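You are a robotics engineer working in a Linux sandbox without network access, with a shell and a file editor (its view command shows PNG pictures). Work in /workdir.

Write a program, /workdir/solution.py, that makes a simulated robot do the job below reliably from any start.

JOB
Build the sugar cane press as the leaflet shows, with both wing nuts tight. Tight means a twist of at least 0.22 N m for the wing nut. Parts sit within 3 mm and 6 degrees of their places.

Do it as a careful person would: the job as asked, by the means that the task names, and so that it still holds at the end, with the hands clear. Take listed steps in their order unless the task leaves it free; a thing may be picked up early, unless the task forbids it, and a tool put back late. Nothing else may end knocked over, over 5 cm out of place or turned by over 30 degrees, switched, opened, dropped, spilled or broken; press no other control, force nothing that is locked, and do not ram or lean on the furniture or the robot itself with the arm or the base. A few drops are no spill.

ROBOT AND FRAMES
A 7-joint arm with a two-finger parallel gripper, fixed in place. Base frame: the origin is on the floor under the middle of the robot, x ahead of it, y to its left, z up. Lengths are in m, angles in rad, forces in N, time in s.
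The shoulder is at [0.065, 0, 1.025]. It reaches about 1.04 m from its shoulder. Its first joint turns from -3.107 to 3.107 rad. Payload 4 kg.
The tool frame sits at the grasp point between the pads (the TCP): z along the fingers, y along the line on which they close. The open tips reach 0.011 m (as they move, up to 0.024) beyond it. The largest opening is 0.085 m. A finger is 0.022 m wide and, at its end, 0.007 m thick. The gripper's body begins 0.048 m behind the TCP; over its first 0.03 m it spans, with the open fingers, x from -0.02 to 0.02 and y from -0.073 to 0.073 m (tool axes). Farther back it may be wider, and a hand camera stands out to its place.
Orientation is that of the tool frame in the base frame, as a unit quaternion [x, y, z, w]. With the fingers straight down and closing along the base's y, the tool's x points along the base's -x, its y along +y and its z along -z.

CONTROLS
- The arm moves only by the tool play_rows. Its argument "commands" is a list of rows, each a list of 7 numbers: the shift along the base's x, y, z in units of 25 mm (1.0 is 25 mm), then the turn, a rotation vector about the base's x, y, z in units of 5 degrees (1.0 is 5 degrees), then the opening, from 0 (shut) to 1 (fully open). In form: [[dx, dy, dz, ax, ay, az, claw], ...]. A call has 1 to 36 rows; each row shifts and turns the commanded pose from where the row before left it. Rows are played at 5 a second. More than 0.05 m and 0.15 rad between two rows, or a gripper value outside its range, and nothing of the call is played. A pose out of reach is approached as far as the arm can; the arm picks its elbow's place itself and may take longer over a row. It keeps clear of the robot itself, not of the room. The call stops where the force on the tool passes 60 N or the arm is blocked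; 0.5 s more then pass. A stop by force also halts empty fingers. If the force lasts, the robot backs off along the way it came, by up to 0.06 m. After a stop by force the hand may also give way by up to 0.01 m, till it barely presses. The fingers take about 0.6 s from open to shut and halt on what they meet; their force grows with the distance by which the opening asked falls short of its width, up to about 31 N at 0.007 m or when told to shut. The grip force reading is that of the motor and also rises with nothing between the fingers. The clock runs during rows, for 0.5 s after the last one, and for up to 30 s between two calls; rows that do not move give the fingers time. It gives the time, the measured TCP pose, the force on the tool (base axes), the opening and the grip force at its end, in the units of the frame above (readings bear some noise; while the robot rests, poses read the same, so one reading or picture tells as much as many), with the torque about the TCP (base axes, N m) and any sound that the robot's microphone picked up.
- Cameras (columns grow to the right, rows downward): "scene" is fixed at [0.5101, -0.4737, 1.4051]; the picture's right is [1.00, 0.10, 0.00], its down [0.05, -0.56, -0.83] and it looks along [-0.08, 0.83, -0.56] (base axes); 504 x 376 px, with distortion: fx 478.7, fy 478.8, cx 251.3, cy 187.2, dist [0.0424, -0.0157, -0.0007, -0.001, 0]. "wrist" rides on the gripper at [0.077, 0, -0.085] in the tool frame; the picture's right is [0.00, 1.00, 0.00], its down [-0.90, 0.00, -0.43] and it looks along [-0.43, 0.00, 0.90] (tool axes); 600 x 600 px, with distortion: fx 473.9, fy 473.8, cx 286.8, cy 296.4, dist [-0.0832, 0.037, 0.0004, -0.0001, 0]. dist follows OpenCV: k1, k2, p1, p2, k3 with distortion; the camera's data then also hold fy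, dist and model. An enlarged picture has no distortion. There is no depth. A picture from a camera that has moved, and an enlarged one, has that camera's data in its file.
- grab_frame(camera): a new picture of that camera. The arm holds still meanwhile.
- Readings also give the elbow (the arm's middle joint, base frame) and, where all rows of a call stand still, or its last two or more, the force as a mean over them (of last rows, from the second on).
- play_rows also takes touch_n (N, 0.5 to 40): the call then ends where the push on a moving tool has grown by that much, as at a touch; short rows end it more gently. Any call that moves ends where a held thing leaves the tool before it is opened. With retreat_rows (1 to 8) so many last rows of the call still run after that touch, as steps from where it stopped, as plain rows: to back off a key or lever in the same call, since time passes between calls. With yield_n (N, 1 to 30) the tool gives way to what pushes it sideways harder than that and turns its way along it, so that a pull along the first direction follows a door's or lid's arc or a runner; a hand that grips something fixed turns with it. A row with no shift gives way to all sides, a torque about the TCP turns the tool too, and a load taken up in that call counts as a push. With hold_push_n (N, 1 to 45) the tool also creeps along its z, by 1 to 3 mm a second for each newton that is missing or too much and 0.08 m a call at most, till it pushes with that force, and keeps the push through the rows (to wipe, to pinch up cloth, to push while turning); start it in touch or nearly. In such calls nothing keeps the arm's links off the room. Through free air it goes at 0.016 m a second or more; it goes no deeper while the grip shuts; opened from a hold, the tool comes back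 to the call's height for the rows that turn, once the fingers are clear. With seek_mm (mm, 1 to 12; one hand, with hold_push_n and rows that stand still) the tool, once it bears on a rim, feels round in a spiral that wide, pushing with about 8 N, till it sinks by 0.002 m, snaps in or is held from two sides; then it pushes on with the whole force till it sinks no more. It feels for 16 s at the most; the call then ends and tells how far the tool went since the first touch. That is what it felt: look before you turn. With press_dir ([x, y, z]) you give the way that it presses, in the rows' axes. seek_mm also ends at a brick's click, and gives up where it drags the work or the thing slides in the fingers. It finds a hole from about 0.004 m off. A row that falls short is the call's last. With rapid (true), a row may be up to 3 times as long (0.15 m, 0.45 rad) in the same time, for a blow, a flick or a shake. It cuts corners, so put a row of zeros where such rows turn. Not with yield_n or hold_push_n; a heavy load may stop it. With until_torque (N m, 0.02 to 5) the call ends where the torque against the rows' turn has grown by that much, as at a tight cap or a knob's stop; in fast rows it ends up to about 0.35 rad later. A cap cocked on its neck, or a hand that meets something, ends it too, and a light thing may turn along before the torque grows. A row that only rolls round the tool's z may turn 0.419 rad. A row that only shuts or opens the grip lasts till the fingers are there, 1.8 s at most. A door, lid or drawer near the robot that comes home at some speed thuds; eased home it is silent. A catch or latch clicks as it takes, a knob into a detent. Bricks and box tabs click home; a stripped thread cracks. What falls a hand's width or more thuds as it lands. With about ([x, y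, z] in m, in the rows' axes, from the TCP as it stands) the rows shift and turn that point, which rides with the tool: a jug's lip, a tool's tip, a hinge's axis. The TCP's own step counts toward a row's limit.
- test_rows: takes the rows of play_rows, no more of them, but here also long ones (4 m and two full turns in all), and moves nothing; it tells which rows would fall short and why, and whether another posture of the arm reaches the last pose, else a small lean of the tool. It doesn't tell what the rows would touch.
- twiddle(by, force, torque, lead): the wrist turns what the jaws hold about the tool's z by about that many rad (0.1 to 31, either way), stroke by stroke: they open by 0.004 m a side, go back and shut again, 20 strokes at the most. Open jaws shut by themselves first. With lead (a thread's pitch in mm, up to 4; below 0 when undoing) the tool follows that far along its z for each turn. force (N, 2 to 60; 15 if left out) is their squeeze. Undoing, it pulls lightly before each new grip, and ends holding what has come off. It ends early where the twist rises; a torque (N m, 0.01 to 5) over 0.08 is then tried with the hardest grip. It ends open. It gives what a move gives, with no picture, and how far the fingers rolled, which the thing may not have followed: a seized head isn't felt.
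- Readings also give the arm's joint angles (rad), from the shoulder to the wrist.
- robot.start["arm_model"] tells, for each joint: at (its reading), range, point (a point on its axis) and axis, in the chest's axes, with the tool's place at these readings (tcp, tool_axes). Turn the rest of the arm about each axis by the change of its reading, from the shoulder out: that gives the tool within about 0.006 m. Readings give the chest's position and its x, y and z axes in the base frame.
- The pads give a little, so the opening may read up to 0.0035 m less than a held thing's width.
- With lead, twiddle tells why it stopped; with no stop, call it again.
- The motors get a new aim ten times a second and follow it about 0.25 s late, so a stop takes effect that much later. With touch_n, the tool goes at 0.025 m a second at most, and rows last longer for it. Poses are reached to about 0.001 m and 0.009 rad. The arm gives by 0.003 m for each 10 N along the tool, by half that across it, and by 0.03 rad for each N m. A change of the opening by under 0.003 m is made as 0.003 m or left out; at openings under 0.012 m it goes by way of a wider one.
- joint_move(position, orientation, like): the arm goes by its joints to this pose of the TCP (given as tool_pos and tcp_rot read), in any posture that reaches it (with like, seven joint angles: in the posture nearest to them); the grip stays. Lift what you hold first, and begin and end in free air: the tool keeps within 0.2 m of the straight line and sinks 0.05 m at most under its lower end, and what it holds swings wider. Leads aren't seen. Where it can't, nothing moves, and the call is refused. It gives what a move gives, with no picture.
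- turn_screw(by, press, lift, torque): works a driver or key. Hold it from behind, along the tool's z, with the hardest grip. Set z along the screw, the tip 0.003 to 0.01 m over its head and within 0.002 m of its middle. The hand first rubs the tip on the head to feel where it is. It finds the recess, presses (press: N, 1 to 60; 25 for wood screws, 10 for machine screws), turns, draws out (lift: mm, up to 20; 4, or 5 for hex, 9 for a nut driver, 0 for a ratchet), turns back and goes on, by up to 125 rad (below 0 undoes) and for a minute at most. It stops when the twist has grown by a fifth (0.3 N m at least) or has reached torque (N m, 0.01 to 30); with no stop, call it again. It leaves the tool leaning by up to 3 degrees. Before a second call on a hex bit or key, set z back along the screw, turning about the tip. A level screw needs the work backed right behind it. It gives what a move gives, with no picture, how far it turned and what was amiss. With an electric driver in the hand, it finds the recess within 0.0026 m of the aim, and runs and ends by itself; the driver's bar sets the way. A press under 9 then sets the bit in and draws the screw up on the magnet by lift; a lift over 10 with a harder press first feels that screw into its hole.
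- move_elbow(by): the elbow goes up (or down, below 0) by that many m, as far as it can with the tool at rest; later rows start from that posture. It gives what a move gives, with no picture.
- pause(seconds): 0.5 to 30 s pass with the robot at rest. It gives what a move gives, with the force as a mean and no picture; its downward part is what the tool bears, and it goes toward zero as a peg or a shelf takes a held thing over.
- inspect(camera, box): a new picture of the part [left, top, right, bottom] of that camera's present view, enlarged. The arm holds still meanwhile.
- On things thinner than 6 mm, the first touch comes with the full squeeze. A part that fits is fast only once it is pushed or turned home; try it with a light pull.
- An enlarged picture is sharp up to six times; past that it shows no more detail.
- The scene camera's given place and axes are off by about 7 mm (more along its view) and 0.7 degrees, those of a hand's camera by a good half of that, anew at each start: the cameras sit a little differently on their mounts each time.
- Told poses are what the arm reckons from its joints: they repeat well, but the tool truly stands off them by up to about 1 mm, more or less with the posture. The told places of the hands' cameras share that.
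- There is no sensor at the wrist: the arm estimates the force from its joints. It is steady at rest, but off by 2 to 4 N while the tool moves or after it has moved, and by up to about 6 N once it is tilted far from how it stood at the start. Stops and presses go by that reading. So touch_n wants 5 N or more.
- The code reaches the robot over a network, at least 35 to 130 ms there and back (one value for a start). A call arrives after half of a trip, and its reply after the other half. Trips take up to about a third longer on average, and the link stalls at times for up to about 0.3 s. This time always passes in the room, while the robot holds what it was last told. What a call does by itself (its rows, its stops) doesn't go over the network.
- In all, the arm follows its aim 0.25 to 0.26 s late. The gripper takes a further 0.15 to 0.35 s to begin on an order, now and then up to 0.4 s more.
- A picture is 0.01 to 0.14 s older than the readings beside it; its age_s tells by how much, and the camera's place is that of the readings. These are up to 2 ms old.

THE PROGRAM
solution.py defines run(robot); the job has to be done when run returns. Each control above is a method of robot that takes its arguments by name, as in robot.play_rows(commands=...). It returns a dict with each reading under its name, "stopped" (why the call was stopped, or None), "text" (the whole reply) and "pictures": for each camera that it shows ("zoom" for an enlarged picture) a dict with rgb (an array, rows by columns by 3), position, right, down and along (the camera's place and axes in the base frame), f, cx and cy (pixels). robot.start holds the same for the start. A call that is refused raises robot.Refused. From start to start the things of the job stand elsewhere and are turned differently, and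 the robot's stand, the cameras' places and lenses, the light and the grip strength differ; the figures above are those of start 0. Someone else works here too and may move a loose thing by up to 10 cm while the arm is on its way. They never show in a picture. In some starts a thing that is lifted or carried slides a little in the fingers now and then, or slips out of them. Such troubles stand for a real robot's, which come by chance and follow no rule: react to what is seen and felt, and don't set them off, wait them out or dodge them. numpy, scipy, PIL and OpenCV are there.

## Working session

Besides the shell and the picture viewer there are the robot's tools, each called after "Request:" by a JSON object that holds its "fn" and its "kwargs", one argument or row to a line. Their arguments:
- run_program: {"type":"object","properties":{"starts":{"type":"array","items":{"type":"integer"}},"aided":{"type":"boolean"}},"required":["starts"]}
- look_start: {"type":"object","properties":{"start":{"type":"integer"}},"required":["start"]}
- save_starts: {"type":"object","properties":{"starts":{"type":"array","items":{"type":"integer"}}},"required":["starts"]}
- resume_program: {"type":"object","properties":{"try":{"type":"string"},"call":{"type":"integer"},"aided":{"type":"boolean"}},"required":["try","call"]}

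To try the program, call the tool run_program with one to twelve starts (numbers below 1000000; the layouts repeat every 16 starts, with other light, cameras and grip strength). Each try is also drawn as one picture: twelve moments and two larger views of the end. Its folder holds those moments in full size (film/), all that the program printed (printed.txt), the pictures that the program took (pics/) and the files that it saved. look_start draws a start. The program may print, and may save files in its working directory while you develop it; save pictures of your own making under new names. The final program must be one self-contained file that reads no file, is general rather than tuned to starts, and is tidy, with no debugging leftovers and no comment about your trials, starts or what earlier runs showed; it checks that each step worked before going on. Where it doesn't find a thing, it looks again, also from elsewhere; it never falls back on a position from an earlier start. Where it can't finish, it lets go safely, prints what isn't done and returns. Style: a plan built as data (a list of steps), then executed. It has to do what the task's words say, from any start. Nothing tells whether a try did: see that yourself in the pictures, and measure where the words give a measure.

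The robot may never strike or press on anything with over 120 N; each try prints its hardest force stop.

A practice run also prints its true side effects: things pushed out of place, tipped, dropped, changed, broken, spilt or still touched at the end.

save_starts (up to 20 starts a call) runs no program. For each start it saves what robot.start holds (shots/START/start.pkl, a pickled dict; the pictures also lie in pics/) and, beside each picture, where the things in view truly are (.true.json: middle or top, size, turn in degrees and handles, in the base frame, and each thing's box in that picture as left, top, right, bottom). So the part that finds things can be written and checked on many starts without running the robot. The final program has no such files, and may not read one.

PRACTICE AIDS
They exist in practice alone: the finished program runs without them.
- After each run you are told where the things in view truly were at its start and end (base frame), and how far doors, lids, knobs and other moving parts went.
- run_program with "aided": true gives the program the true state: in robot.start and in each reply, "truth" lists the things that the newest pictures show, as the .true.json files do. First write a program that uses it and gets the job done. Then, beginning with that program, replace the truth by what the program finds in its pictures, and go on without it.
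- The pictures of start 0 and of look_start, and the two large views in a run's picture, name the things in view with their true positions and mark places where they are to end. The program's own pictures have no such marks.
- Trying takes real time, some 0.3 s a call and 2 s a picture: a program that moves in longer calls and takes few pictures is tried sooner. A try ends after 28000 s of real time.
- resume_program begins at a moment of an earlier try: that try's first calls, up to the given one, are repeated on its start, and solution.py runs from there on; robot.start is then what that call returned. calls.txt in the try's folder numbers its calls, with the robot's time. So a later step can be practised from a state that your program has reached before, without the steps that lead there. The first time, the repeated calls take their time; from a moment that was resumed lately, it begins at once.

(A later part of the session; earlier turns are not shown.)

```bash
cd /workdir && cat dev/lib1.py dev/tools.py dev/shapes0.py dev/board0.py dev/mont.py; cat solution.py | tail -60
```

```text
import numpy as np, cv2, time, pickle
from scipy.spatial.transform import Rotation as Rot
D=np.radians
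def rot(v): return cv2.Rodrigues(np.array(v,float))[0]
def rz(a): return rot([0,0,a])
def ry(a): return rot([0,a,0])
def rx(a): return rot([a,0,0])
def rotvec(R): return Rot.from_matrix(R).as_rotvec()
def pose(t=(0,0,0),R=np.eye(3)):
    T=np.eye(4); T[:3,:3]=R; T[:3,3]=t; return T
inv=np.linalg.inv
DOWN=np.diag([-1.,1,-1])
CAM=pose([0.077,0,-0.085],np.array([[0,1,0],[-0.9032,0,-0.4292],[-0.4292,0,0.9032]]).T)
class Kin:
    def __init__(s,start):
        m=start['arm_model']; s.at=np.array(m['at']); s.lim=np.array(m['range'])
        s.pt=np.array(m['point'])+start['chest position']; s.ax=np.array(m['axis']); s.ax/=np.linalg.norm(s.ax,axis=1)[:,None]
        s.T0=pose(np.array(m['tcp'])+start['chest position'],Rot.from_matrix(np.array(m['tool_axes']).T).as_matrix())
    def fk(s,q):
        R=np.eye(3); t=np.zeros(3); P=[];A=[]
        for i in range(7):
            P.append(R@s.pt[i]+t); A.append(R@s.ax[i])
            Ri=rot(s.ax[i]*(q[i]-s.at[i])); t=t+R@(s.pt[i]-Ri@s.pt[i]); R=R@Ri
        return pose(t,R)@s.T0,np.array(P),np.array(A)
    def ik(s,T,q):
        q=np.array(q,float); free=[0,1,3,4,5,6]
        for _ in range(40):
            F,P,A=s.fk(q); e=np.r_[T[:3,3]-F[:3,3],0.3*cv2.Rodrigues(T[:3,:3]@F[:3,:3].T)[0].ravel()]
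            if np.linalg.norm(e)<1e-3: return (q+np.pi)%(2*np.pi)-np.pi
            J=np.r_[np.cross(A,F[:3,3]-P).T,0.3*A.T][:,free]
            d=J.T@np.linalg.solve(J@J.T+2e-4*np.eye(6),e); q[free]+=d*min(1,0.7/np.abs(d).max())
    def solve(s,T):
        w=T[:3,3]-0.31*T[:3,2]; az=np.arctan2(w[1],w[0]-0.06); out=[]
        for q7 in (0,2,-2):
            q=s.ik(T,[az,0.5,0,1.5,0,1.0,q7])
            if q is None: continue
            q2=q.copy(); q2[[4,6]]=(q2[[4,6]]+2*np.pi)%(2*np.pi)-np.pi; q2[5]*=-1
            out=[x for x in (q,q2) if (x>s.lim[:,0]+0.03).all() and (x<s.lim[:,1]-0.03).all()]
            break
        return sorted(out,key=lambda q:abs(q[4]))
class Arm:
    def __init__(s,robot):
        s.r=robot; s.last=robot.start; s.claw=1.0; s.pics=[]
        s.k=Kin(robot.start) if 'arm_model' in robot.start else None
    @property
    def T(s): return pose(s.last['tool_pos'],Rot.from_quat(s.last['tcp_rot']).as_matrix())
    def rows(s,rows,**k):
        s.last=s.r.play_rows(commands=[[float(x) for x in r] for r in rows],**k); return s.last
    def go(s,T,claw=None,v=0.04,w=0.13,**k):
        if claw is not None: s.claw=claw
        d=T[:3,3]-s.T[:3,3]; rv=rotvec(T[:3,:3]@s.T[:3,:3].T)
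        n=int(max(1,np.ceil(np.linalg.norm(d)/v),np.ceil(np.linalg.norm(rv)/w)))
        row=list(d/n/0.025)+list(rv/n/np.radians(5))+[s.claw]
        while n>0:
            m=min(n,36); s.rows([row]*m,**k); n-=m
            if s.last['stopped']: print('STOP',s.last['stopped']); break
        return s.last
    def jump(s,T):
        qs=s.k.solve(T)
        if not qs: print('no ik'); return False
        try: s.last=s.r.joint_move(position=T[:3,3].tolist(),orientation=Rot.from_matrix(T[:3,:3]).as_quat().tolist(),like=qs[0].tolist())
        except s.r.Refused as e: print('refused',e); return False
        s.q=qs[0]; return True
    def zoom(s,P,half,tag=None):
        c=(inv(s.T@CAM)@np.r_[P,1])[:3]; x=c[:2]/c[2]; r2=x@x; uv=x*(1-0.0832*r2+0.037*r2*r2)*473.9+[286.8,296.4]
        h=min(300,max(47,473.9*half/c[2])); u,v=np.clip(uv,h,600-h)
        z=s.r.inspect(camera='wrist',box=[u-h,v-h,u+h,v+h])['pictures']['zoom']
        z=dict(z,tag=tag,T=s.T,gap=s.last['finger_gap']); s.pics.append(z); return z
    def save(s,name='pics.pkl'): pickle.dump(s.pics,open(name,'wb'))
def view_pose(P,dist,yaw,pitch):
    R=rz(yaw)@ry(-(pitch-D(25.4)))@DOWN
    c=np.array(P)-dist*(R@CAM[:3,2])
    return pose(c-R@CAM[:3,3],R)
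import pickle, json, sys, time, glob
def draw(view,things,scale=1,others=()):
    im=cv2.resize(view.rgb,None,fx=scale,fy=scale,interpolation=cv2.INTER_CUBIC).copy()
    for th in things:
        p,t=view.edges_of(th,[o for o in list(things)+list(others) if o is not th])
        for u in view.project(apply(th.T,p)): cv2.circle(im,tuple(np.round(((u+0.5)*scale-0.5)*16).astype(int)),14,(0,255,255) if th.kind in('base','plate','bar') else (255,0,255),-1,cv2.LINE_AA,4)
    return im
def sheet(ims,name='pics/m.png',cols=3):
    ims=list(ims); h=max(i.shape[0] for i in ims); w=max(i.shape[1] for i in ims)
    ims=[np.pad(i,((0,h-i.shape[0]),(0,w-i.shape[1]),(0,0))) for i in ims]
    while len(ims)%cols: ims.append(ims[0]*0)
    cv2.imwrite(name,np.vstack([np.hstack(ims[i:i+cols]) for i in range(0,len(ims),cols)])[...,::-1])
np.set_printoptions(precision=4,suppress=True,linewidth=160)
def gear_outline(tip,root,wt,wr,ph=0):
    a=np.array([-wr,-wt,wt,wr])*DEG; r=np.array([root,tip,tip,root])
    A=(np.arange(16)[:,None]*np.pi/8+a+ph*DEG).ravel(); R=np.tile(r,16)
    return np.c_[R*np.cos(A),R*np.sin(A)]
DIMS=dict(
 bush=dict(bore=7.2,spig=10.3,zf=11.6,R=15,H=19.6,cr=8.9,cz=18),
 gear=dict(tip=24.6,root=19.2,wt=2.3,wr=7.3,H=12,sq=10.1,ph=0),
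 nut=dict(R=8.5,H=12,bore=4.6,th=2,x1=7,z1=2.5,x2=12,z2=4,x3=19,z3=14,x4=18,z4=22,x5=12.5,z5=22,x6=6.5,z6=12),
 roller=dict(stub=6.7,z1=14,R=20.7,z2=74,neck=6.7,z3=98,sq=9.5,H=128),
 plate=dict(L=106,l=52,W=34,w=15,H=12,hr=10.7,hx=31,hy=15.5,ky=15.5,sx=92,sr=4.7),
 bar=dict(L=125,w=7.5,z1=22,z2=30,hub=13,hubH=22,gx=114,gr=10.5,gz=66,tr=5,H=70),
 base=dict(L=125,W=62,z1=8,L2=115,W2=55,z2=36,tl=65,tw=50,zt=32,hr=10.6,hx=31,hy=15.5,ky=15.5,sx=92,pr=10,zp=105,sr=4,H=131,spw=11,spy=82),
 rack=dict(L=85,W=17,H=16,hx=60,hr=7.5),
)
def make(kind,d):
    class o: pass
    o=o(); o.__dict__.update(d)
    if kind=='bush': return Shape([Lathe([(o.bore,0),(o.spig,0),(o.spig,o.zf),(o.R,o.zf),(o.R,o.H),(o.cr,o.H),(o.bore,o.cz)])],1.5,0)
    if kind=='gear': return Shape([Slab(gear_outline(o.tip,o.root,o.wt,o.wr,o.ph),0,o.H,[rect(o.sq,o.sq)])],1.5,4)
    if kind=='nut':
        w=[(o.x1,o.z1),(o.x2,o.z2),(o.x3,o.z3),(o.x4,o.z4),(o.x5,o.z5),(o.x6,o.z6)]
        return Shape([Lathe([(o.bore,0),(o.R,0),(o.R,o.H),(o.bore,o.H)])]+[Slab(w,-o.th,o.th,frame=pose(R=rz(a)@rx(np.pi/2))) for a in (0,np.pi)],1.2,2)
    if kind=='roller': return Shape([Lathe([(0,0),(o.stub,0),(o.stub,o.z1),(o.R,o.z1),(o.R,o.z2),(o.neck,o.z2),(o.neck,o.z3),(0,o.z3)]),Slab(rect(o.sq,o.sq),o.z3,o.H)],2,4)
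    if kind=='plate':
        q=[(o.L,o.w),(o.l,o.w),(o.l,o.W),(-o.l,o.W),(-o.l,o.w),(-o.L,o.w)]
        return Shape([Slab(q+[(-x,-y) for x,y in q],0,o.H,[circle(o.hr,0,o.ky),circle(o.hr,o.hx,-o.hy),circle(o.hr,-o.hx,-o.hy),circle(o.sr,o.sx,0,20),circle(o.sr,-o.sx,0,20)])],3)
    if kind=='bar': return Shape([box(-o.L,o.L,-o.w,o.w,o.z1,o.z2),Lathe([(0,0),(o.hub,0),(o.hub,o.hubH),(0,o.hubH)])]+[Lathe([(0,o.z2),(o.gr,o.z2),(o.gr,o.gz),(o.tr,o.H),(0,o.H)],pose([s*o.gx,0,0])) for s in (1,-1)],3,2)
    if kind=='base':
        return Shape([box(-o.L,o.L,-o.W,o.W,0,o.z1),Slab(rect(2*o.L2,2*o.W2),o.z1,o.z2,[rect(2*o.tl,2*o.tw)]),
          Slab(rect(2*o.tl,2*o.tw),o.z1,o.zt,[circle(o.hr,0,o.ky),circle(o.hr,o.hx,-o.hy),circle(o.hr,-o.hx,-o.hy)])]+
          [Lathe([(0,o.z2),(o.pr,o.z2),(o.pr,o.zp),(o.sr,o.zp),(o.sr,o.H),(0,o.H)],pose([s*o.sx,0,0])) for s in (1,-1)],3)
    if kind=='rack': return Shape([Slab(rect(2*o.L,2*o.W),0,o.H,[circle(o.hr,x,0,24) for x in (-o.hx,0,o.hx)])],3,2)
SHAPES={k:make(k,d) for k,d in DIMS.items()}
for f in ['src/00_head.py','src/10_geometry.py','src/30_vision.py','dev/shapes0.py','dev/tools.py']: exec(compile(open(f).read(),f,'exec'))
out=[]
def boardT(i):
    t=json.load(open(f'shots/{i}/pics/000_scene.true.json'))['things']
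    p=[x for x in t if 'plate' in x['name']][0]
    R=rz(p['yaw']*DEG); return pose(np.r_[p['centre'][:2],0.752]-R@[0.27,0.08,0],R)
if __name__=='__main__':
  for i in range(16):
    p=pickle.load(open(f'shots/{i}/start.pkl','rb'))['pictures']['scene']
    K=np.array([[p['f'],0,p['cx']],[0,p['fy'],p['cy']],[0,0,1]])
    v=View(dict(p,rgb=cv2.undistort(p['rgb'],K,p['dist'])),Camera())
    u,w=np.meshgrid(np.arange(-0.65,0.65,0.003),np.arange(0.55,-0.3,-0.003))
    X=apply(boardT(i),np.stack([u,w,0*u],-1)); im=cv2.remap(v.rgb,v.project(X).astype('f4'),None,cv2.INTER_LINEAR)
    for k in range(-6,7): im[:,int((k/10+0.65)/0.003)]//=2
    for k in range(-2,6): im[int((0.55-k/10)/0.003)]//=2
    out.append(im); print(i,apply(inv(boardT(i)),[0,0,0.752]))
  sheet(out,cols=4)
import sys, numpy as np
from PIL import Image, ImageDraw
def mont(files,out,cols=3,size=None):
    ims=[Image.open(f).convert('RGB') for f in files]
    w=size or max(i.size[0] for i in ims); h=size or max(i.size[1] for i in ims)
    rows=(len(ims)+cols-1)//cols
    M=Image.new('RGB',(w*cols,h*rows))
    for k,(i,f) in enumerate(zip(ims,files)):
        if size: i.thumbnail((size,size))
        ImageDraw.Draw(i).text((3,3),f.split('/')[-1],fill=(255,255,0))
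        M.paste(i,(w*(k%cols),h*(k//cols)))
    M.save(out)
if __name__=='__main__':
    mont(sys.argv[4:],sys.argv[1],int(sys.argv[2]),int(sys.argv[3]) or None)
        for _ in range(40):
            F,P,A=s.fk(q); e=np.r_[T[:3,3]-F[:3,3],0.3*cv2.Rodrigues(T[:3,:3]@F[:3,:3].T)[0].ravel()]
            if np.linalg.norm(e)<1e-3: return (q+np.pi)%(2*np.pi)-np.pi
            J=np.r_[np.cross(A,F[:3,3]-P).T,0.3*A.T][:,free]
            d=J.T@np.linalg.solve(J@J.T+2e-4*np.eye(6),e); q[free]+=d*min(1,0.7/np.abs(d).max())
    def solve(s,T):
        w=T[:3,3]-0.31*T[:3,2]; az=np.arctan2(w[1],w[0]-0.06); out=[]
        for q7 in (0,2,-2):
            q=s.ik(T,[az,0.5,0,1.5,0,1.0,q7])
            if q is None: continue
            q2=q.copy(); q2[[4,6]]=(q2[[4,6]]+2*np.pi)%(2*np.pi)-np.pi; q2[5]*=-1
            out=[x for x in (q,q2) if (x>s.lim[:,0]+0.03).all() and (x<s.lim[:,1]-0.03).all()]
            break
        return sorted(out,key=lambda q:abs(q[4]))
class Arm:
    def __init__(s,robot):
        s.r=robot; s.last=robot.start; s.claw=1.0; s.pics=[]
        s.k=Kin(robot.start) if 'arm_model' in robot.start else None
    @property
    def T(s): return pose(s.last['tool_pos'],Rot.from_quat(s.last['tcp_rot']).as_matrix())
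    def rows(s,rows,**k):
        s.last=s.r.play_rows(commands=[[float(x) for x in r] for r in rows],**k); return s.last
    def go(s,T,claw=None,v=0.04,w=0.13,**k):
        if claw is not None: s.claw=claw
        d=T[:3,3]-s.T[:3,3]; rv=rotvec(T[:3,:3]@s.T[:3,:3].T)
        n=int(max(1,np.ceil(np.linalg.norm(d)/v),np.ceil(np.linalg.norm(rv)/w)))
        row=list(d/n/0.025)+list(rv/n/np.radians(5))+[s.claw]
        while n>0:
            m=min(n,36); s.rows([row]*m,**k); n-=m
            if s.last['stopped']: print('STOP',s.last['stopped']); break
        return s.last
    def jump(s,T):
        qs=s.k.solve(T)
        if not qs: print('no ik'); return False
        try: s.last=s.r.joint_move(position=T[:3,3].tolist(),orientation=Rot.from_matrix(T[:3,:3]).as_quat().tolist(),like=qs[0].tolist())
        except s.r.Refused as e: print('refused',e); return False
        s.q=qs[0]; return True
    def zoom(s,P,half,tag=None):
        c=(inv(s.T@CAM)@np.r_[P,1])[:3]; x=c[:2]/c[2]; r2=x@x; uv=x*(1-0.0832*r2+0.037*r2*r2)*473.9+[286.8,296.4]
        h=min(300,max(47,473.9*half/c[2])); u,v=np.clip(uv,h,600-h)
        z=s.r.inspect(camera='wrist',box=[u-h,v-h,u+h,v+h])['pictures']['zoom']
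        z=dict(z,tag=tag,T=s.T,gap=s.last['finger_gap']); s.pics.append(z); return z
    def save(s,name='pics.pkl'): pickle.dump(s.pics,open(name,'wb'))
def view_pose(P,dist,yaw,pitch):
    R=rz(yaw)@ry(-(pitch-D(25.4)))@DOWN
    c=np.array(P)-dist*(R@CAM[:3,2])
    return pose(c-R@CAM[:3,3],R)
def run(robot):
    a=Arm(robot)
    sc=robot.start['pictures']['scene']
    p=[x for x in robot.start['truth'] if 'plate' in x['name']][0]
    R=rz(D(p['yaw'])); B=pose(np.r_[p['centre'][:2],0.752]-R@[0.27,0.08,0],R); yb=D(p['yaw'])
    V=a.T; V[2,3]=1.12; a.go(V)
    for x,yaw in ((-0.3,0),(0,0),(0.3,0),(0.3,180),(0,180),(-0.3,180)):
        P=(B@[x,-0.06,0,1])[:3]
        T=view_pose(P,0.47,yb+D(yaw),D(18))
        T[:3,3]+=T[:3,:3]@[-0.06,0,0]
        if not a.jump(T): print('skip',x,yaw); continue
        z=robot.inspect(camera='wrist',box=[0,0,600,600])['pictures']['zoom']; a.pics.append(dict(z,tag='survey',T=a.T,gap=a.last['finger_gap'],B=B))
    a.save()
```

```bash
cd /workdir && ls runs/009_start0/pics && cat runs/009_start0/printed.txt | head -20; cat runs/009_start0/calls.txt; python3 dev/mont.py pics/m.png 3 0 runs/009_start0/pics/*zoom.png; cat shots/0/pics/000_scene.true.json | head -c 5000
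```

```text
000_scene.json
000_scene.png
000_wrist.json
000_wrist.png
004_zoom.json
004_zoom.png
006_zoom.json
006_zoom.png
008_zoom.json
008_zoom.png
011_zoom.json
011_zoom.png
013_zoom.json
013_zoom.png
no ik
skip -0.3 180
1 1.9 s play_rows
2 5.2 s joint_move
3 5.3 s inspect
4 7.7 s joint_move
5 7.7 s inspect
6 10.0 s joint_move
7 10.1 s inspect
8 19.9 s joint_move
9 19.9 s inspect
10 22.3 s joint_move
11 22.3 s inspect
{"time_s": 0.0, "things": [{"name": "red press base", "centre": [0.524, 0.402, 0.817], "size": [0.25, 0.144, 0.131], "yaw": 48.0, "tilt": 0, "foot_top_z": [0.752, 0.883], "box": [234, 148, 349, 250]}, {"name": "brass bush", "centre": [0.332, 0.282, 0.762], "size": [0.03, 0.03, 0.02], "yaw": 78.0, "tilt": 0, "foot_top_z": [0.752, 0.771], "box": [194, 232, 209, 247]}, {"name": "brass bush", "centre": [0.189, 0.421, 0.762], "size": [0.03, 0.03, 0.02], "yaw": -93.0, "tilt": 0, "foot_top_z": [0.752, 0.772], "box": [144, 190, 158, 203]}, {"name": "fluted roller", "centre": [0.42, 0.485, 0.816], "size": [0.042, 0.042, 0.128], "yaw": -53.0, "tilt": 0, "foot_top_z": [0.752, 0.88], "box": [245, 143, 263, 193]}, {"name": "iron gear", "centre": [0.622, 0.109, 0.758], "size": [0.049, 0.049, 0.012], "yaw": -36.0, "tilt": 0, "foot_top_z": [0.752, 0.764], "box": [335, 306, 365, 333]}, {"name": "brass bush", "centre": [0.133, 0.46, 0.753], "size": [0.03, 0.03, 0.02], "yaw": -37.0, "tilt": 68, "foot_top_z": [0.732, 0.773], "box": [126, 184, 139, 196]}, {"name": "brass bush", "centre": [0.348, 0.458, 0.762], "size": [0.03, 0.03, 0.02], "yaw": 68.0, "tilt": 0, "foot_top_z": [0.752, 0.771], "box": [215, 186, 228, 198]}, {"name": "fluted roller", "centre": [0.144, 0.701, 0.816], "size": [0.042, 0.042, 0.128], "yaw": 113.0, "tilt": 0, "foot_top_z": [0.752, 0.88], "box": [153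, 100, 170, 143]}, {"name": "iron gear", "centre": [0.479, 0.148, 0.758], "size": [0.049, 0.049, 0.012], "yaw": -176.0, "tilt": 0, "foot_top_z": [0.752, 0.764], "box": [255, 283, 282, 308]}, {"name": "brass bush", "centre": [0.344, 0.689, 0.762], "size": [0.03, 0.03, 0.02], "yaw": -135.0, "tilt": 0, "foot_top_z": [0.752, 0.771], "box": [227, 140, 239, 150]}, {"name": "brass bush", "centre": [0.325, 0.638, 0.762], "size": [0.03, 0.03, 0.02], "yaw": -142.0, "tilt": 0, "foot_top_z": [0.752, 0.771], "box": [218, 148, 229, 159]}, {"name": "fluted roller", "centre": [0.254, 0.696, 0.816], "size": [0.042, 0.042, 0.128], "yaw": -87.0, "tilt": 0, "foot_top_z": [0.752, 0.88], "box": [192, 102, 209, 146]}, {"name": "iron gear", "centre": [0.557, 0.222, 0.758], "size": [0.049, 0.049, 0.012], "yaw": 59.0, "tilt": 0, "foot_top_z": [0.752, 0.764], "box": [299, 259, 325, 282]}, {"name": "red top plate", "centre": [0.718, 0.293, 0.766], "size": [0.212, 0.068, 0.012], "yaw": -45.0, "tilt": 0, "foot_top_z": [0.76, 0.772], "box": [347, 218, 445, 284]}, {"name": "turning bar", "centre": [0.364, 0.322, 0.787], "size": [0.25, 0.026, 0.07], "yaw": -45.0, "tilt": 0, "foot_top_z": [0.752, 0.822], "box": [184, 182, 262, 258]}, {"name": "wing nut", "centre": [0.535, 0.097, 0.76], "size": [0.038, 0.017, 0.022], "yaw": 89.0, "tilt": 90, "foot_top_z": [0.752, 0.769], "box": [293, 310, 307, 329]}]}
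```

View /workdir/pics/m.png

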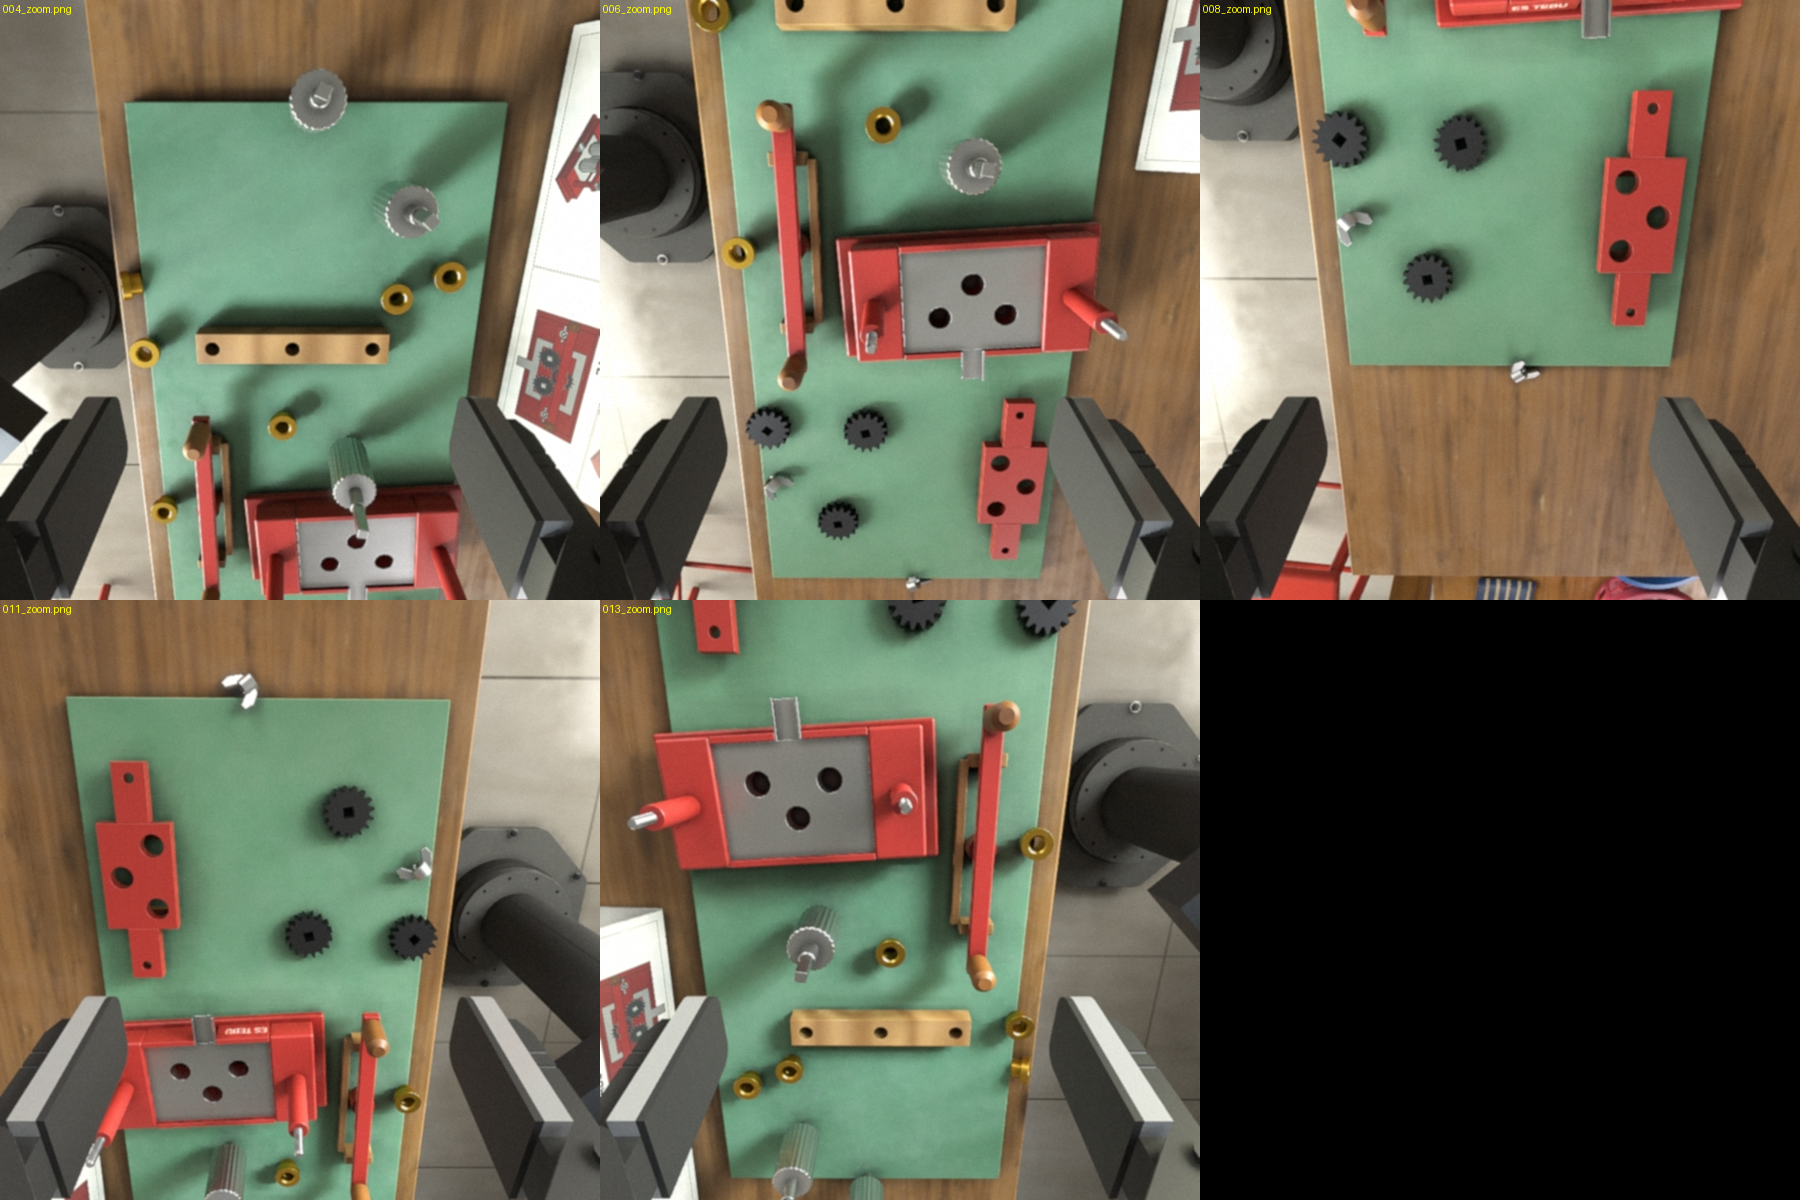

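View /workdir/runs/004_start0/leaflet.png

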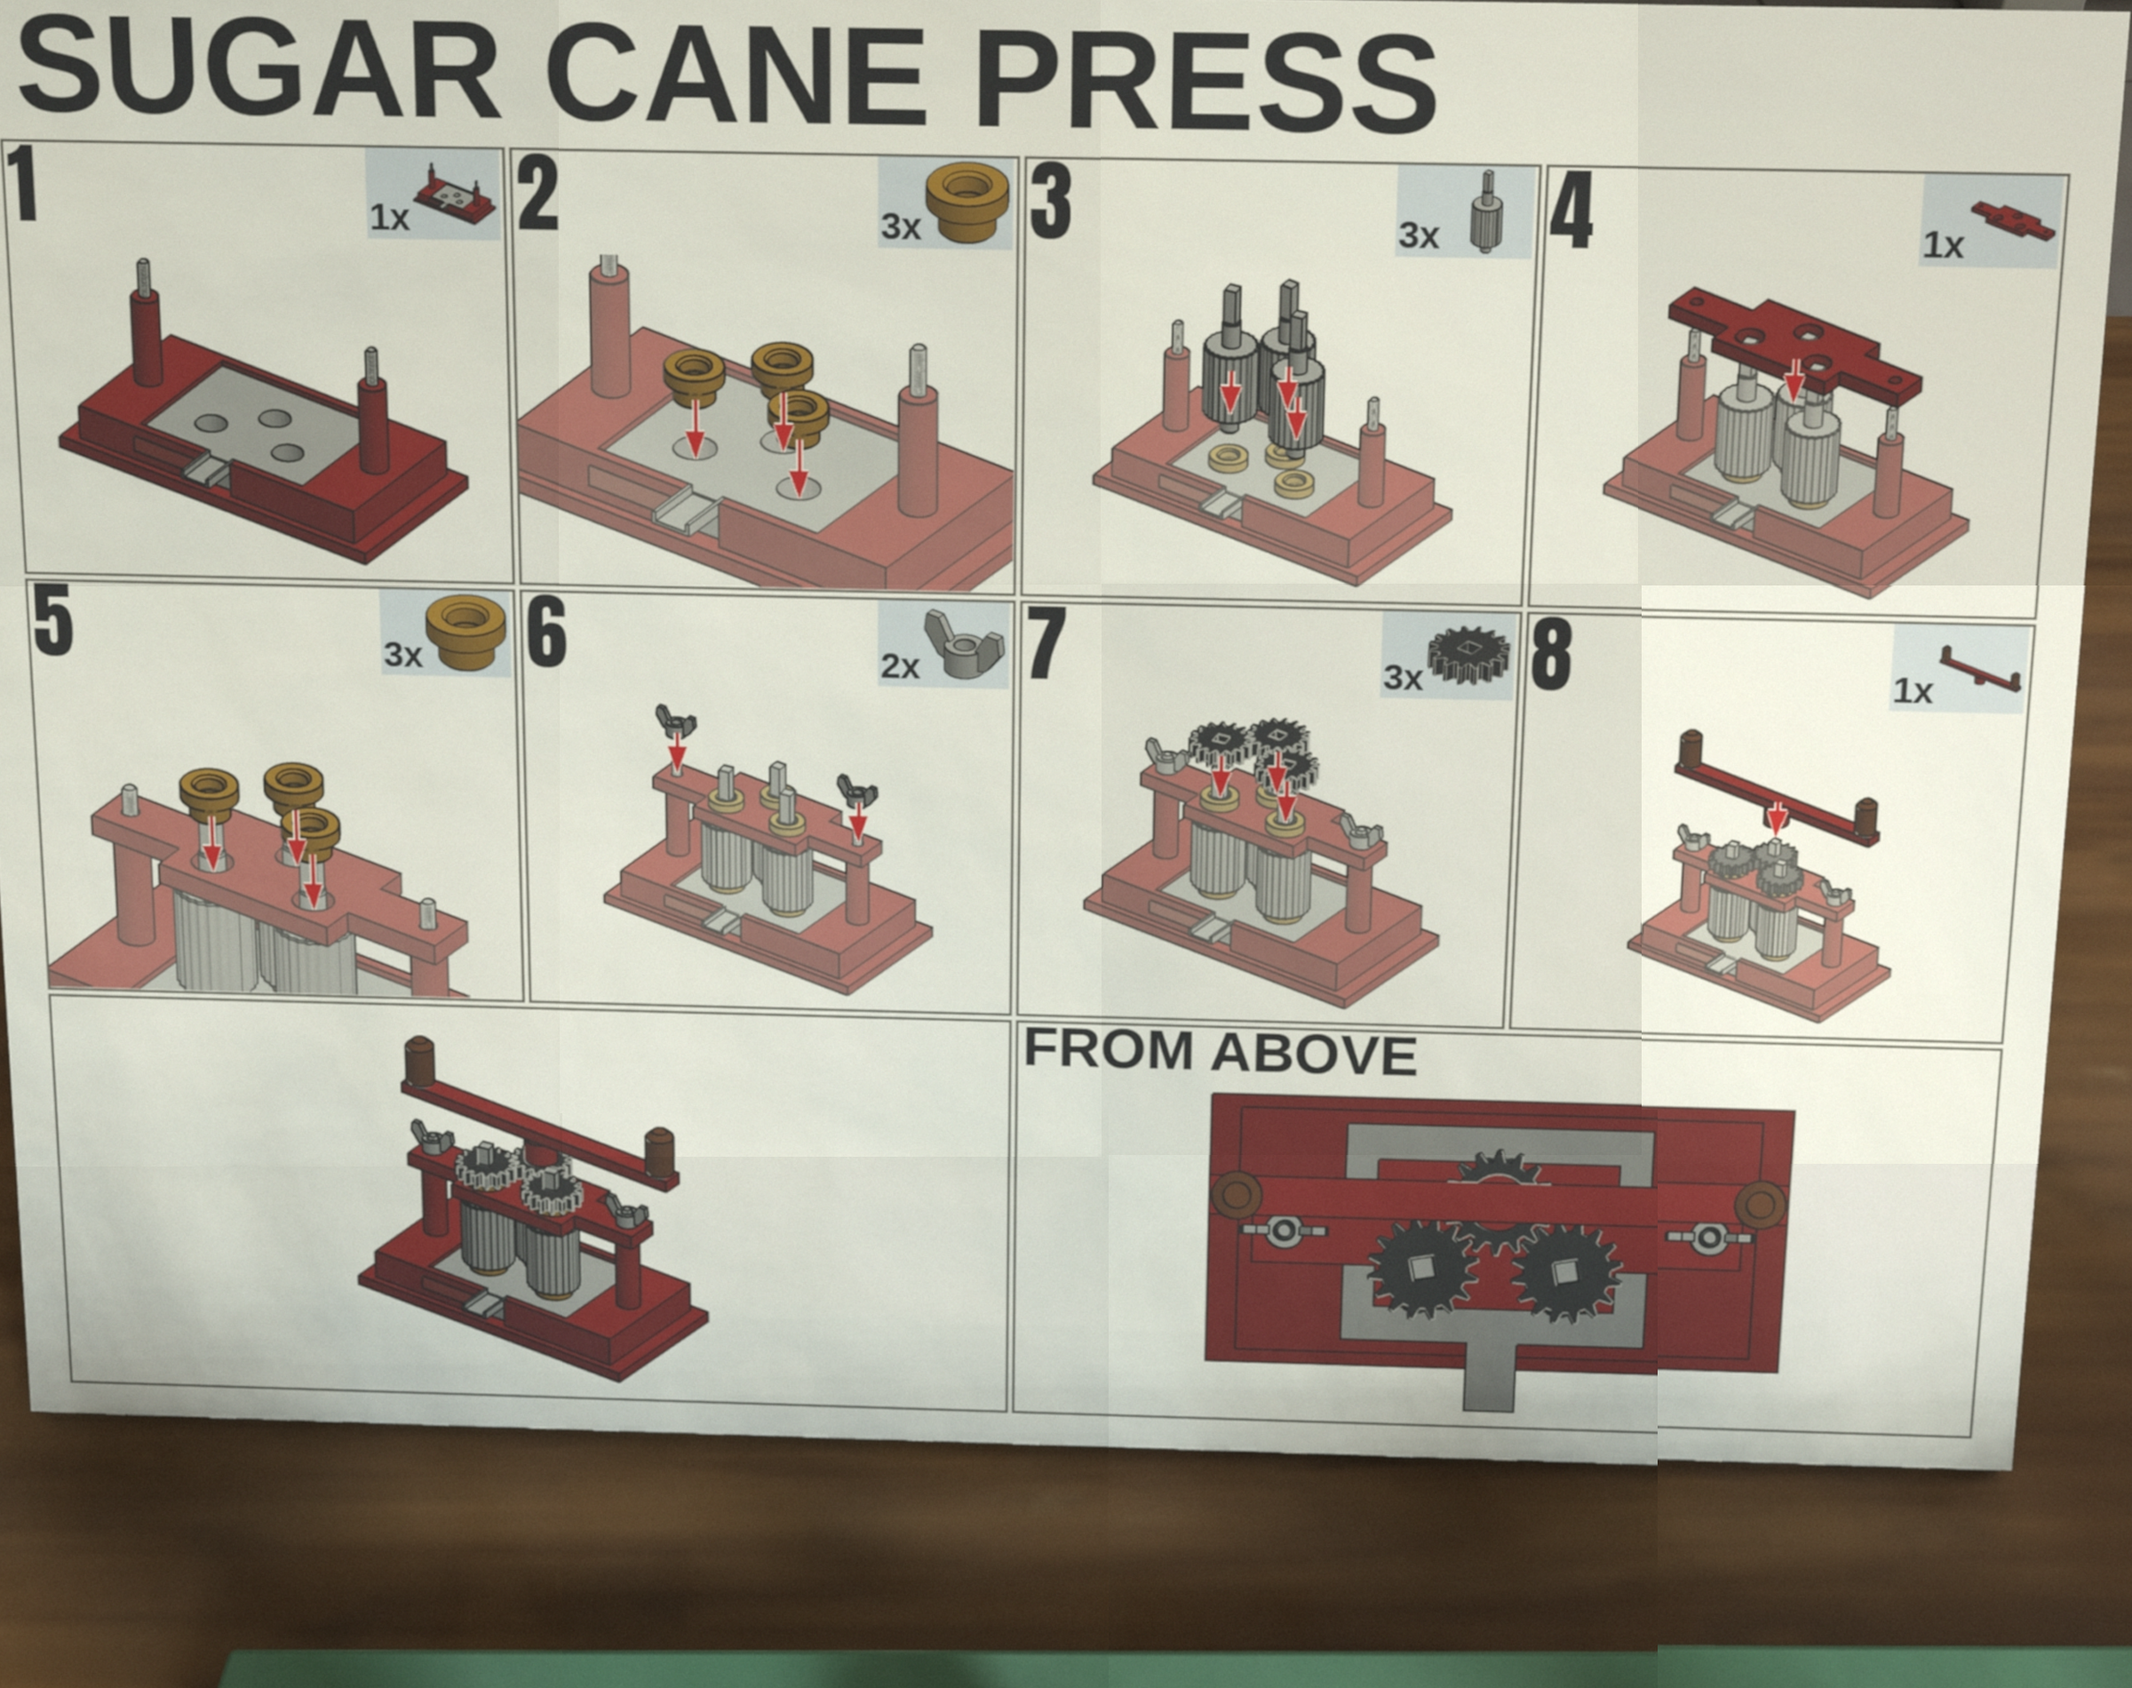

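```bash
cd /workdir && python3 dev/mont.py pics/m.png 4 0 $(for i in $(seq 0 15); do echo shots/$i/pics/000_scene.png; done); python3 - <<'E'
import pickle,numpy as np
np.set_printoptions(precision=3,suppress=True,linewidth=160)
for i in (0,1,2,7,100):
    s=pickle.load(open(f'shots/{i}/start.pkl','rb')); print(i,s['tool_pos'],s['chest position'],s['joint angles'])
print(s.keys()); m=s['arm_model']
for k in m: print(k,np.array(m[k]))
E
```

```text
0 [0.0652, 0.3708, 1.0697] [0.0001, -0.0001, 1.0248] [1.552, 0.148, -0.002, 1.62, 0.0, 1.372, 1.588]
1 [0.2171, 0.3863, 1.0912] [0.0002, -0.0001, 1.025] [1.166, 0.251, -0.023, 1.419, 0.007, 1.471, 1.953]
2 [0.1406, 0.4311, 1.0324] [-0.0, -0.0002, 1.0248] [1.374, 0.326, -0.014, 1.506, 0.005, 1.309, 1.754]
7 [0.4554, -0.0611, 1.0584] [0.0, -0.0, 1.0247] [0.799, 0.606, 1.628, 1.592, -0.604, 1.587, -2.311]
100 [0.0863, 0.4273, 1.0486] [-0.0, -0.0001, 1.0248] [1.503, 0.293, -0.005, 1.503, 0.002, 1.347, 1.634]
dict_keys(['stopped', 'text', 'time_s', 'tool_pos', 'tcp_rot', 'ft_force', 'ft_torque', 'finger_gap', 'grip_force', 'joint angles', 'elbow', 'chest position', 'chest axes', 'pictures', 'arm_model'])
at [ 1.503  0.293 -0.004  1.502  0.001  1.347  1.634]
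range [[-3.054  3.054]
 [-2.199  2.199]
 [-3.054  3.054]
 [ 0.035  2.531]
 [-3.054  3.054]
 [-2.042  2.042]
 [-3.054  3.054]]
point [[ 0.06   0.    -0.128]
 [ 0.065 -0.     0.   ]
 [ 0.076  0.06   0.201]
 [ 0.074  0.121  0.403]
 [ 0.08   0.324  0.357]
 [ 0.087  0.427  0.333]
 [ 0.086  0.427  0.166]]
axis [[ 0.     0.     1.   ]
 [-0.998  0.068  0.   ]
 [-0.02  -0.288 -0.958]
 [-0.998  0.064  0.001]
 [-0.062 -0.973  0.222]
 [-0.998  0.064 -0.   ]
 [-0.    -0.     1.   ]]
slides [False False False False False False False]
tcp [0.086 0.427 0.024]
tool_axes [[-1.  0. -0.]
 [ 0.  1.  0.]
 [ 0.  0. -1.]]
```

View /workdir/pics/m.png

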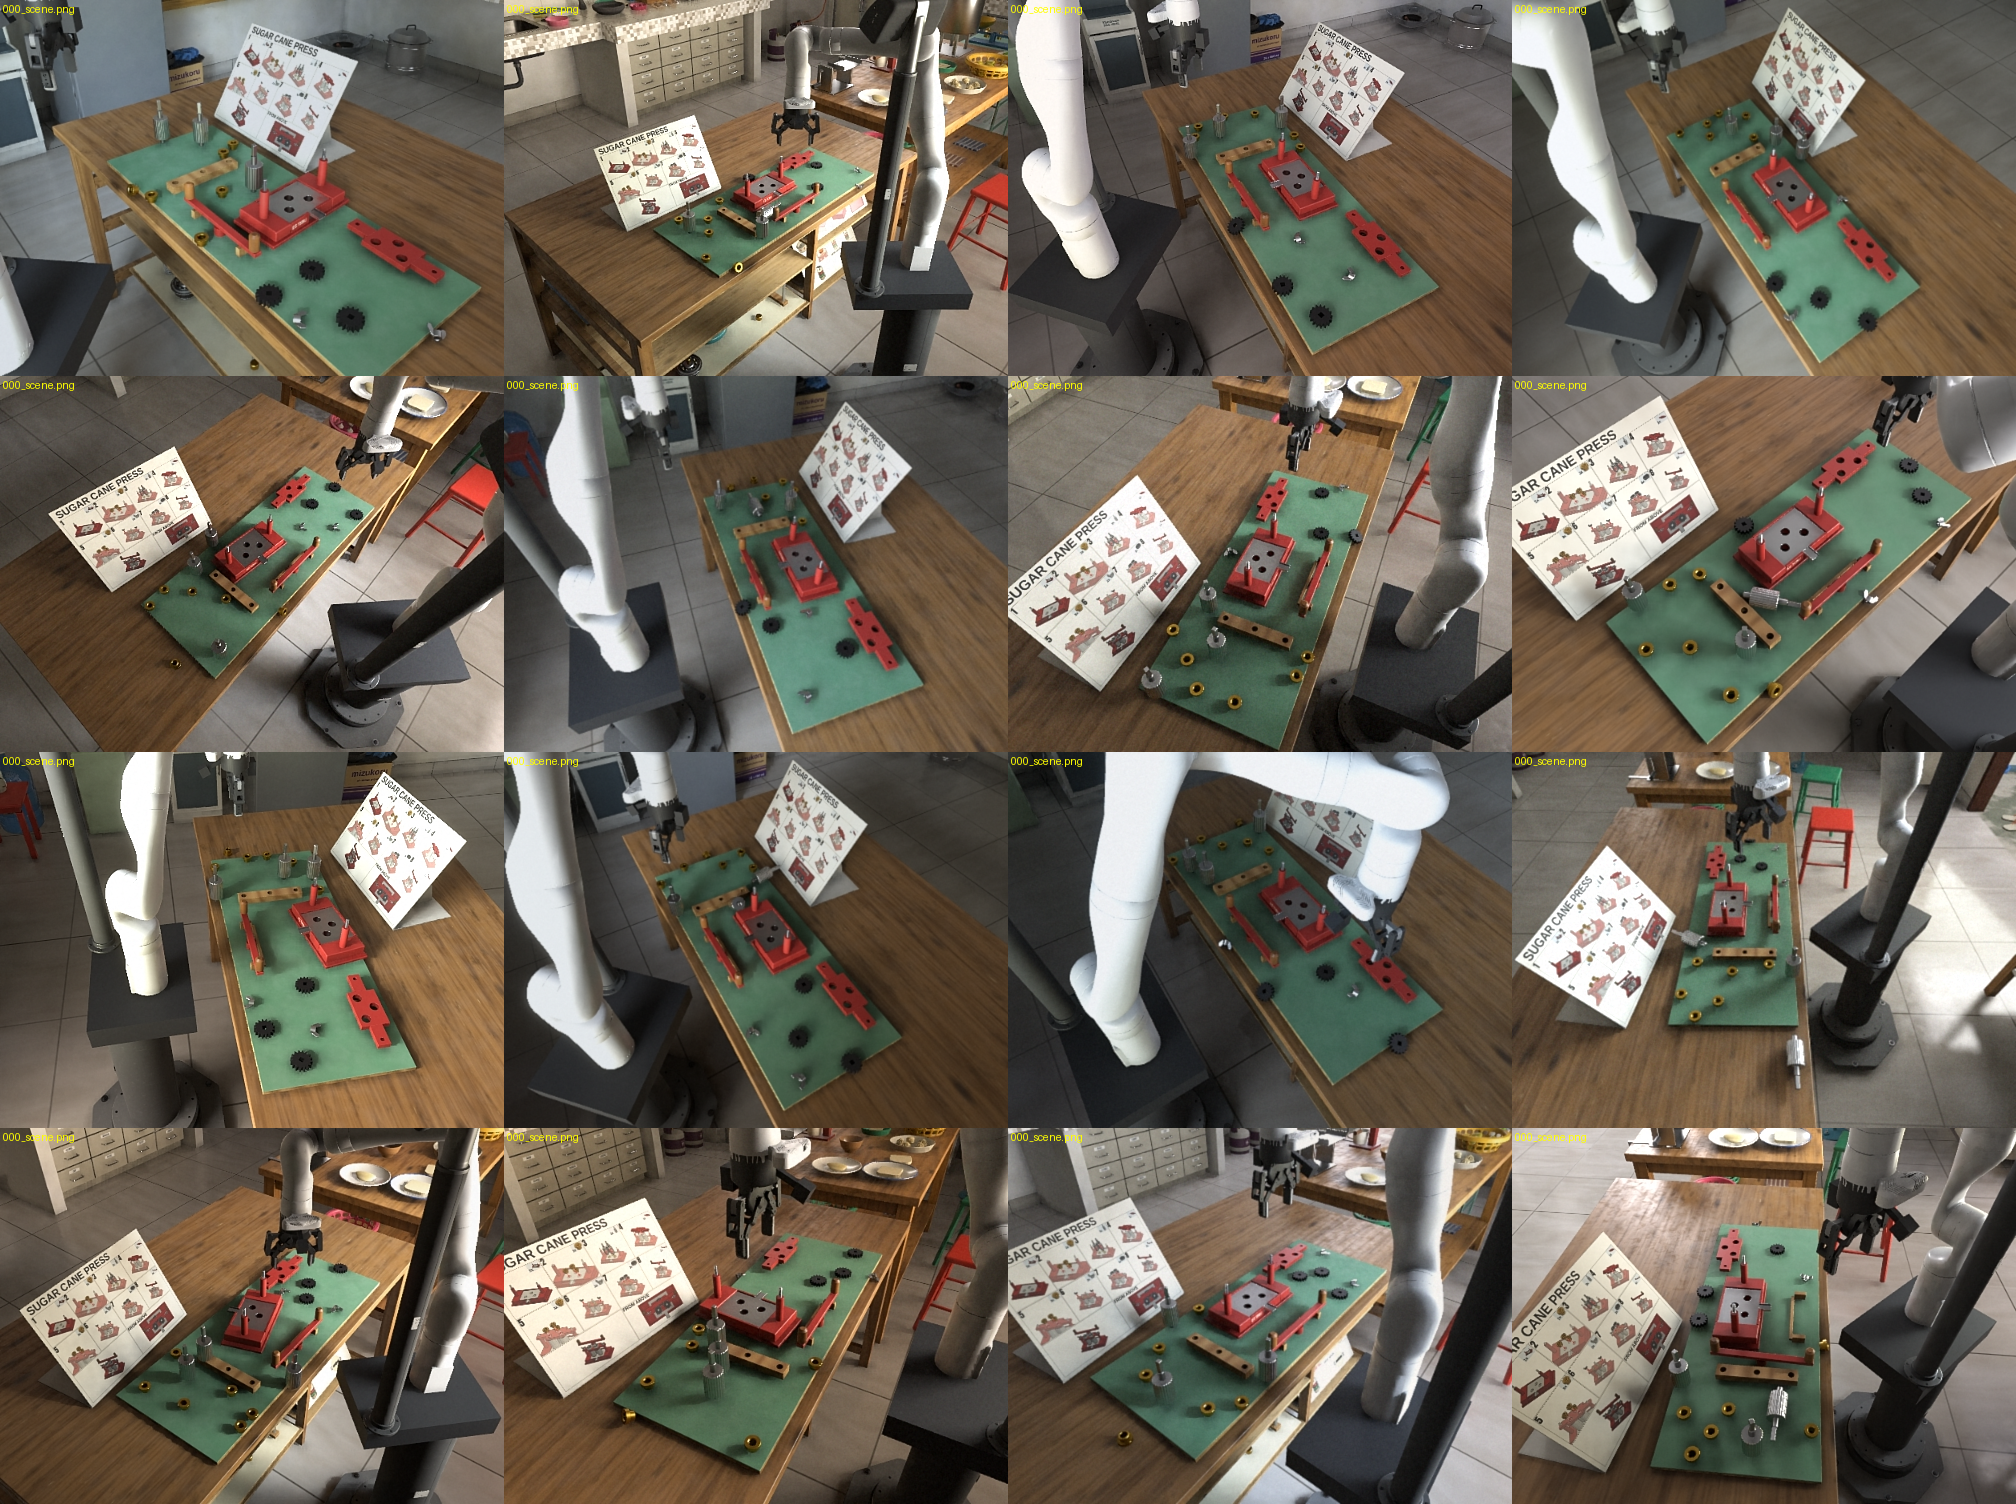

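```bash
cd /workdir && python3 - <<'E'
import json,numpy as np
for i in range(16):
    t=json.load(open(f'shots/{i}/pics/000_scene.true.json'))['things']
    o={}
    for x in t: o.setdefault(x['name'].split()[-1],[]).append(int(1000*np.hypot(x['centre'][0]-0.06,x['centre'][1])))
    print(i,o)
E
```

```text
0 {'base': [613], 'bush': [391, 440, 465, 541, 745, 690], 'roller': [604, 706, 722], 'gear': [572, 444, 544], 'plate': [720], 'bar': [442], 'nut': [484]}
1 {'base': [595], 'bush': [714, 570, 666, 676, 801, 702], 'roller': [497, 518, 745], 'gear': [497, 727, 644], 'plate': [703], 'bar': [447], 'nut': [551]}
2 {'base': [545], 'bush': [506, 562, 651, 669, 699, 717], 'roller': [553, 429, 710], 'gear': [341, 445, 537], 'plate': [677], 'bar': [395], 'nut': [489]}
3 {'base': [493], 'bush': [528, 588, 645, 535, 590, 670], 'roller': [579, 629, 616], 'gear': [604, 363, 481], 'plate': [627], 'bar': [342], 'nut': [630]}
4 {'base': [553], 'bush': [387, 802, 569, 708, 682, 773], 'roller': [576, 693, 693], 'gear': [559, 455, 608], 'plate': [650], 'bar': [395], 'nut': [421]}
5 {'base': [538], 'bush': [718, 801, 821, 706, 797, 678], 'roller': [590, 644, 703], 'gear': [315, 369, 550], 'plate': [623], 'bar': [393], 'nut': [451]}
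6 {'base': [427], 'bush': [290, 333, 483, 554, 567, 605], 'roller': [495, 639, 524], 'gear': [388, 336, 549], 'plate': [591], 'bar': [278], 'nut': [538]}
7 {'base': [489], 'bush': [719, 550, 630, 466, 648, 703], 'roller': [515, 475, 756], 'gear': [617, 522, 420], 'plate': [574], 'bar': [346], 'nut': [276]}
8 {'base': [485], 'bush': [613, 492, 582, 623, 585, 638], 'roller': [365, 561, 620], 'gear': [439, 392, 328], 'plate': [543], 'bar': [283], 'nut': [266]}
9 {'base': [505], 'bush': [562, 656, 784, 748, 725, 696], 'roller': [523, 443, 713], 'gear': [447, 502, 568], 'plate': [593], 'bar': [360], 'nut': [450]}
10 {'base': [538], 'bush': [595, 826, 685, 703, 725, 714], 'roller': [564, 522, 799], 'gear': [484, 318, 594], 'plate': [623], 'bar': [393], 'nut': [528]}
11 {'base': [495], 'bush': [701, 549, 445, 630, 629, 704], 'roller': [413, 616, 637], 'gear': [563, 463, 621], 'plate': [632], 'bar': [346], 'nut': [500]}
12 {'base': [524], 'bush': [653, 530, 530, 492, 752, 687], 'roller': [366, 643, 604], 'gear': [443, 499, 523], 'plate': [593], 'bar': [360], 'nut': [517]}
13 {'base': [498], 'bush': [602, 324, 722, 513, 687, 604], 'roller': [549, 534, 546], 'gear': [425, 503, 416], 'plate': [608], 'bar': [325], 'nut': [625]}
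14 {'base': [432], 'bush': [376, 532, 542, 305, 533, 527], 'roller': [256, 465, 557], 'gear': [509, 517, 396], 'plate': [614], 'bar': [286], 'nut': [447]}
15 {'base': [495], 'bush': [609, 502, 314, 718, 695, 664], 'roller': [529, 617, 676], 'gear': [617, 613, 478], 'plate': [607], 'bar': [482], 'nut': [627]}
```

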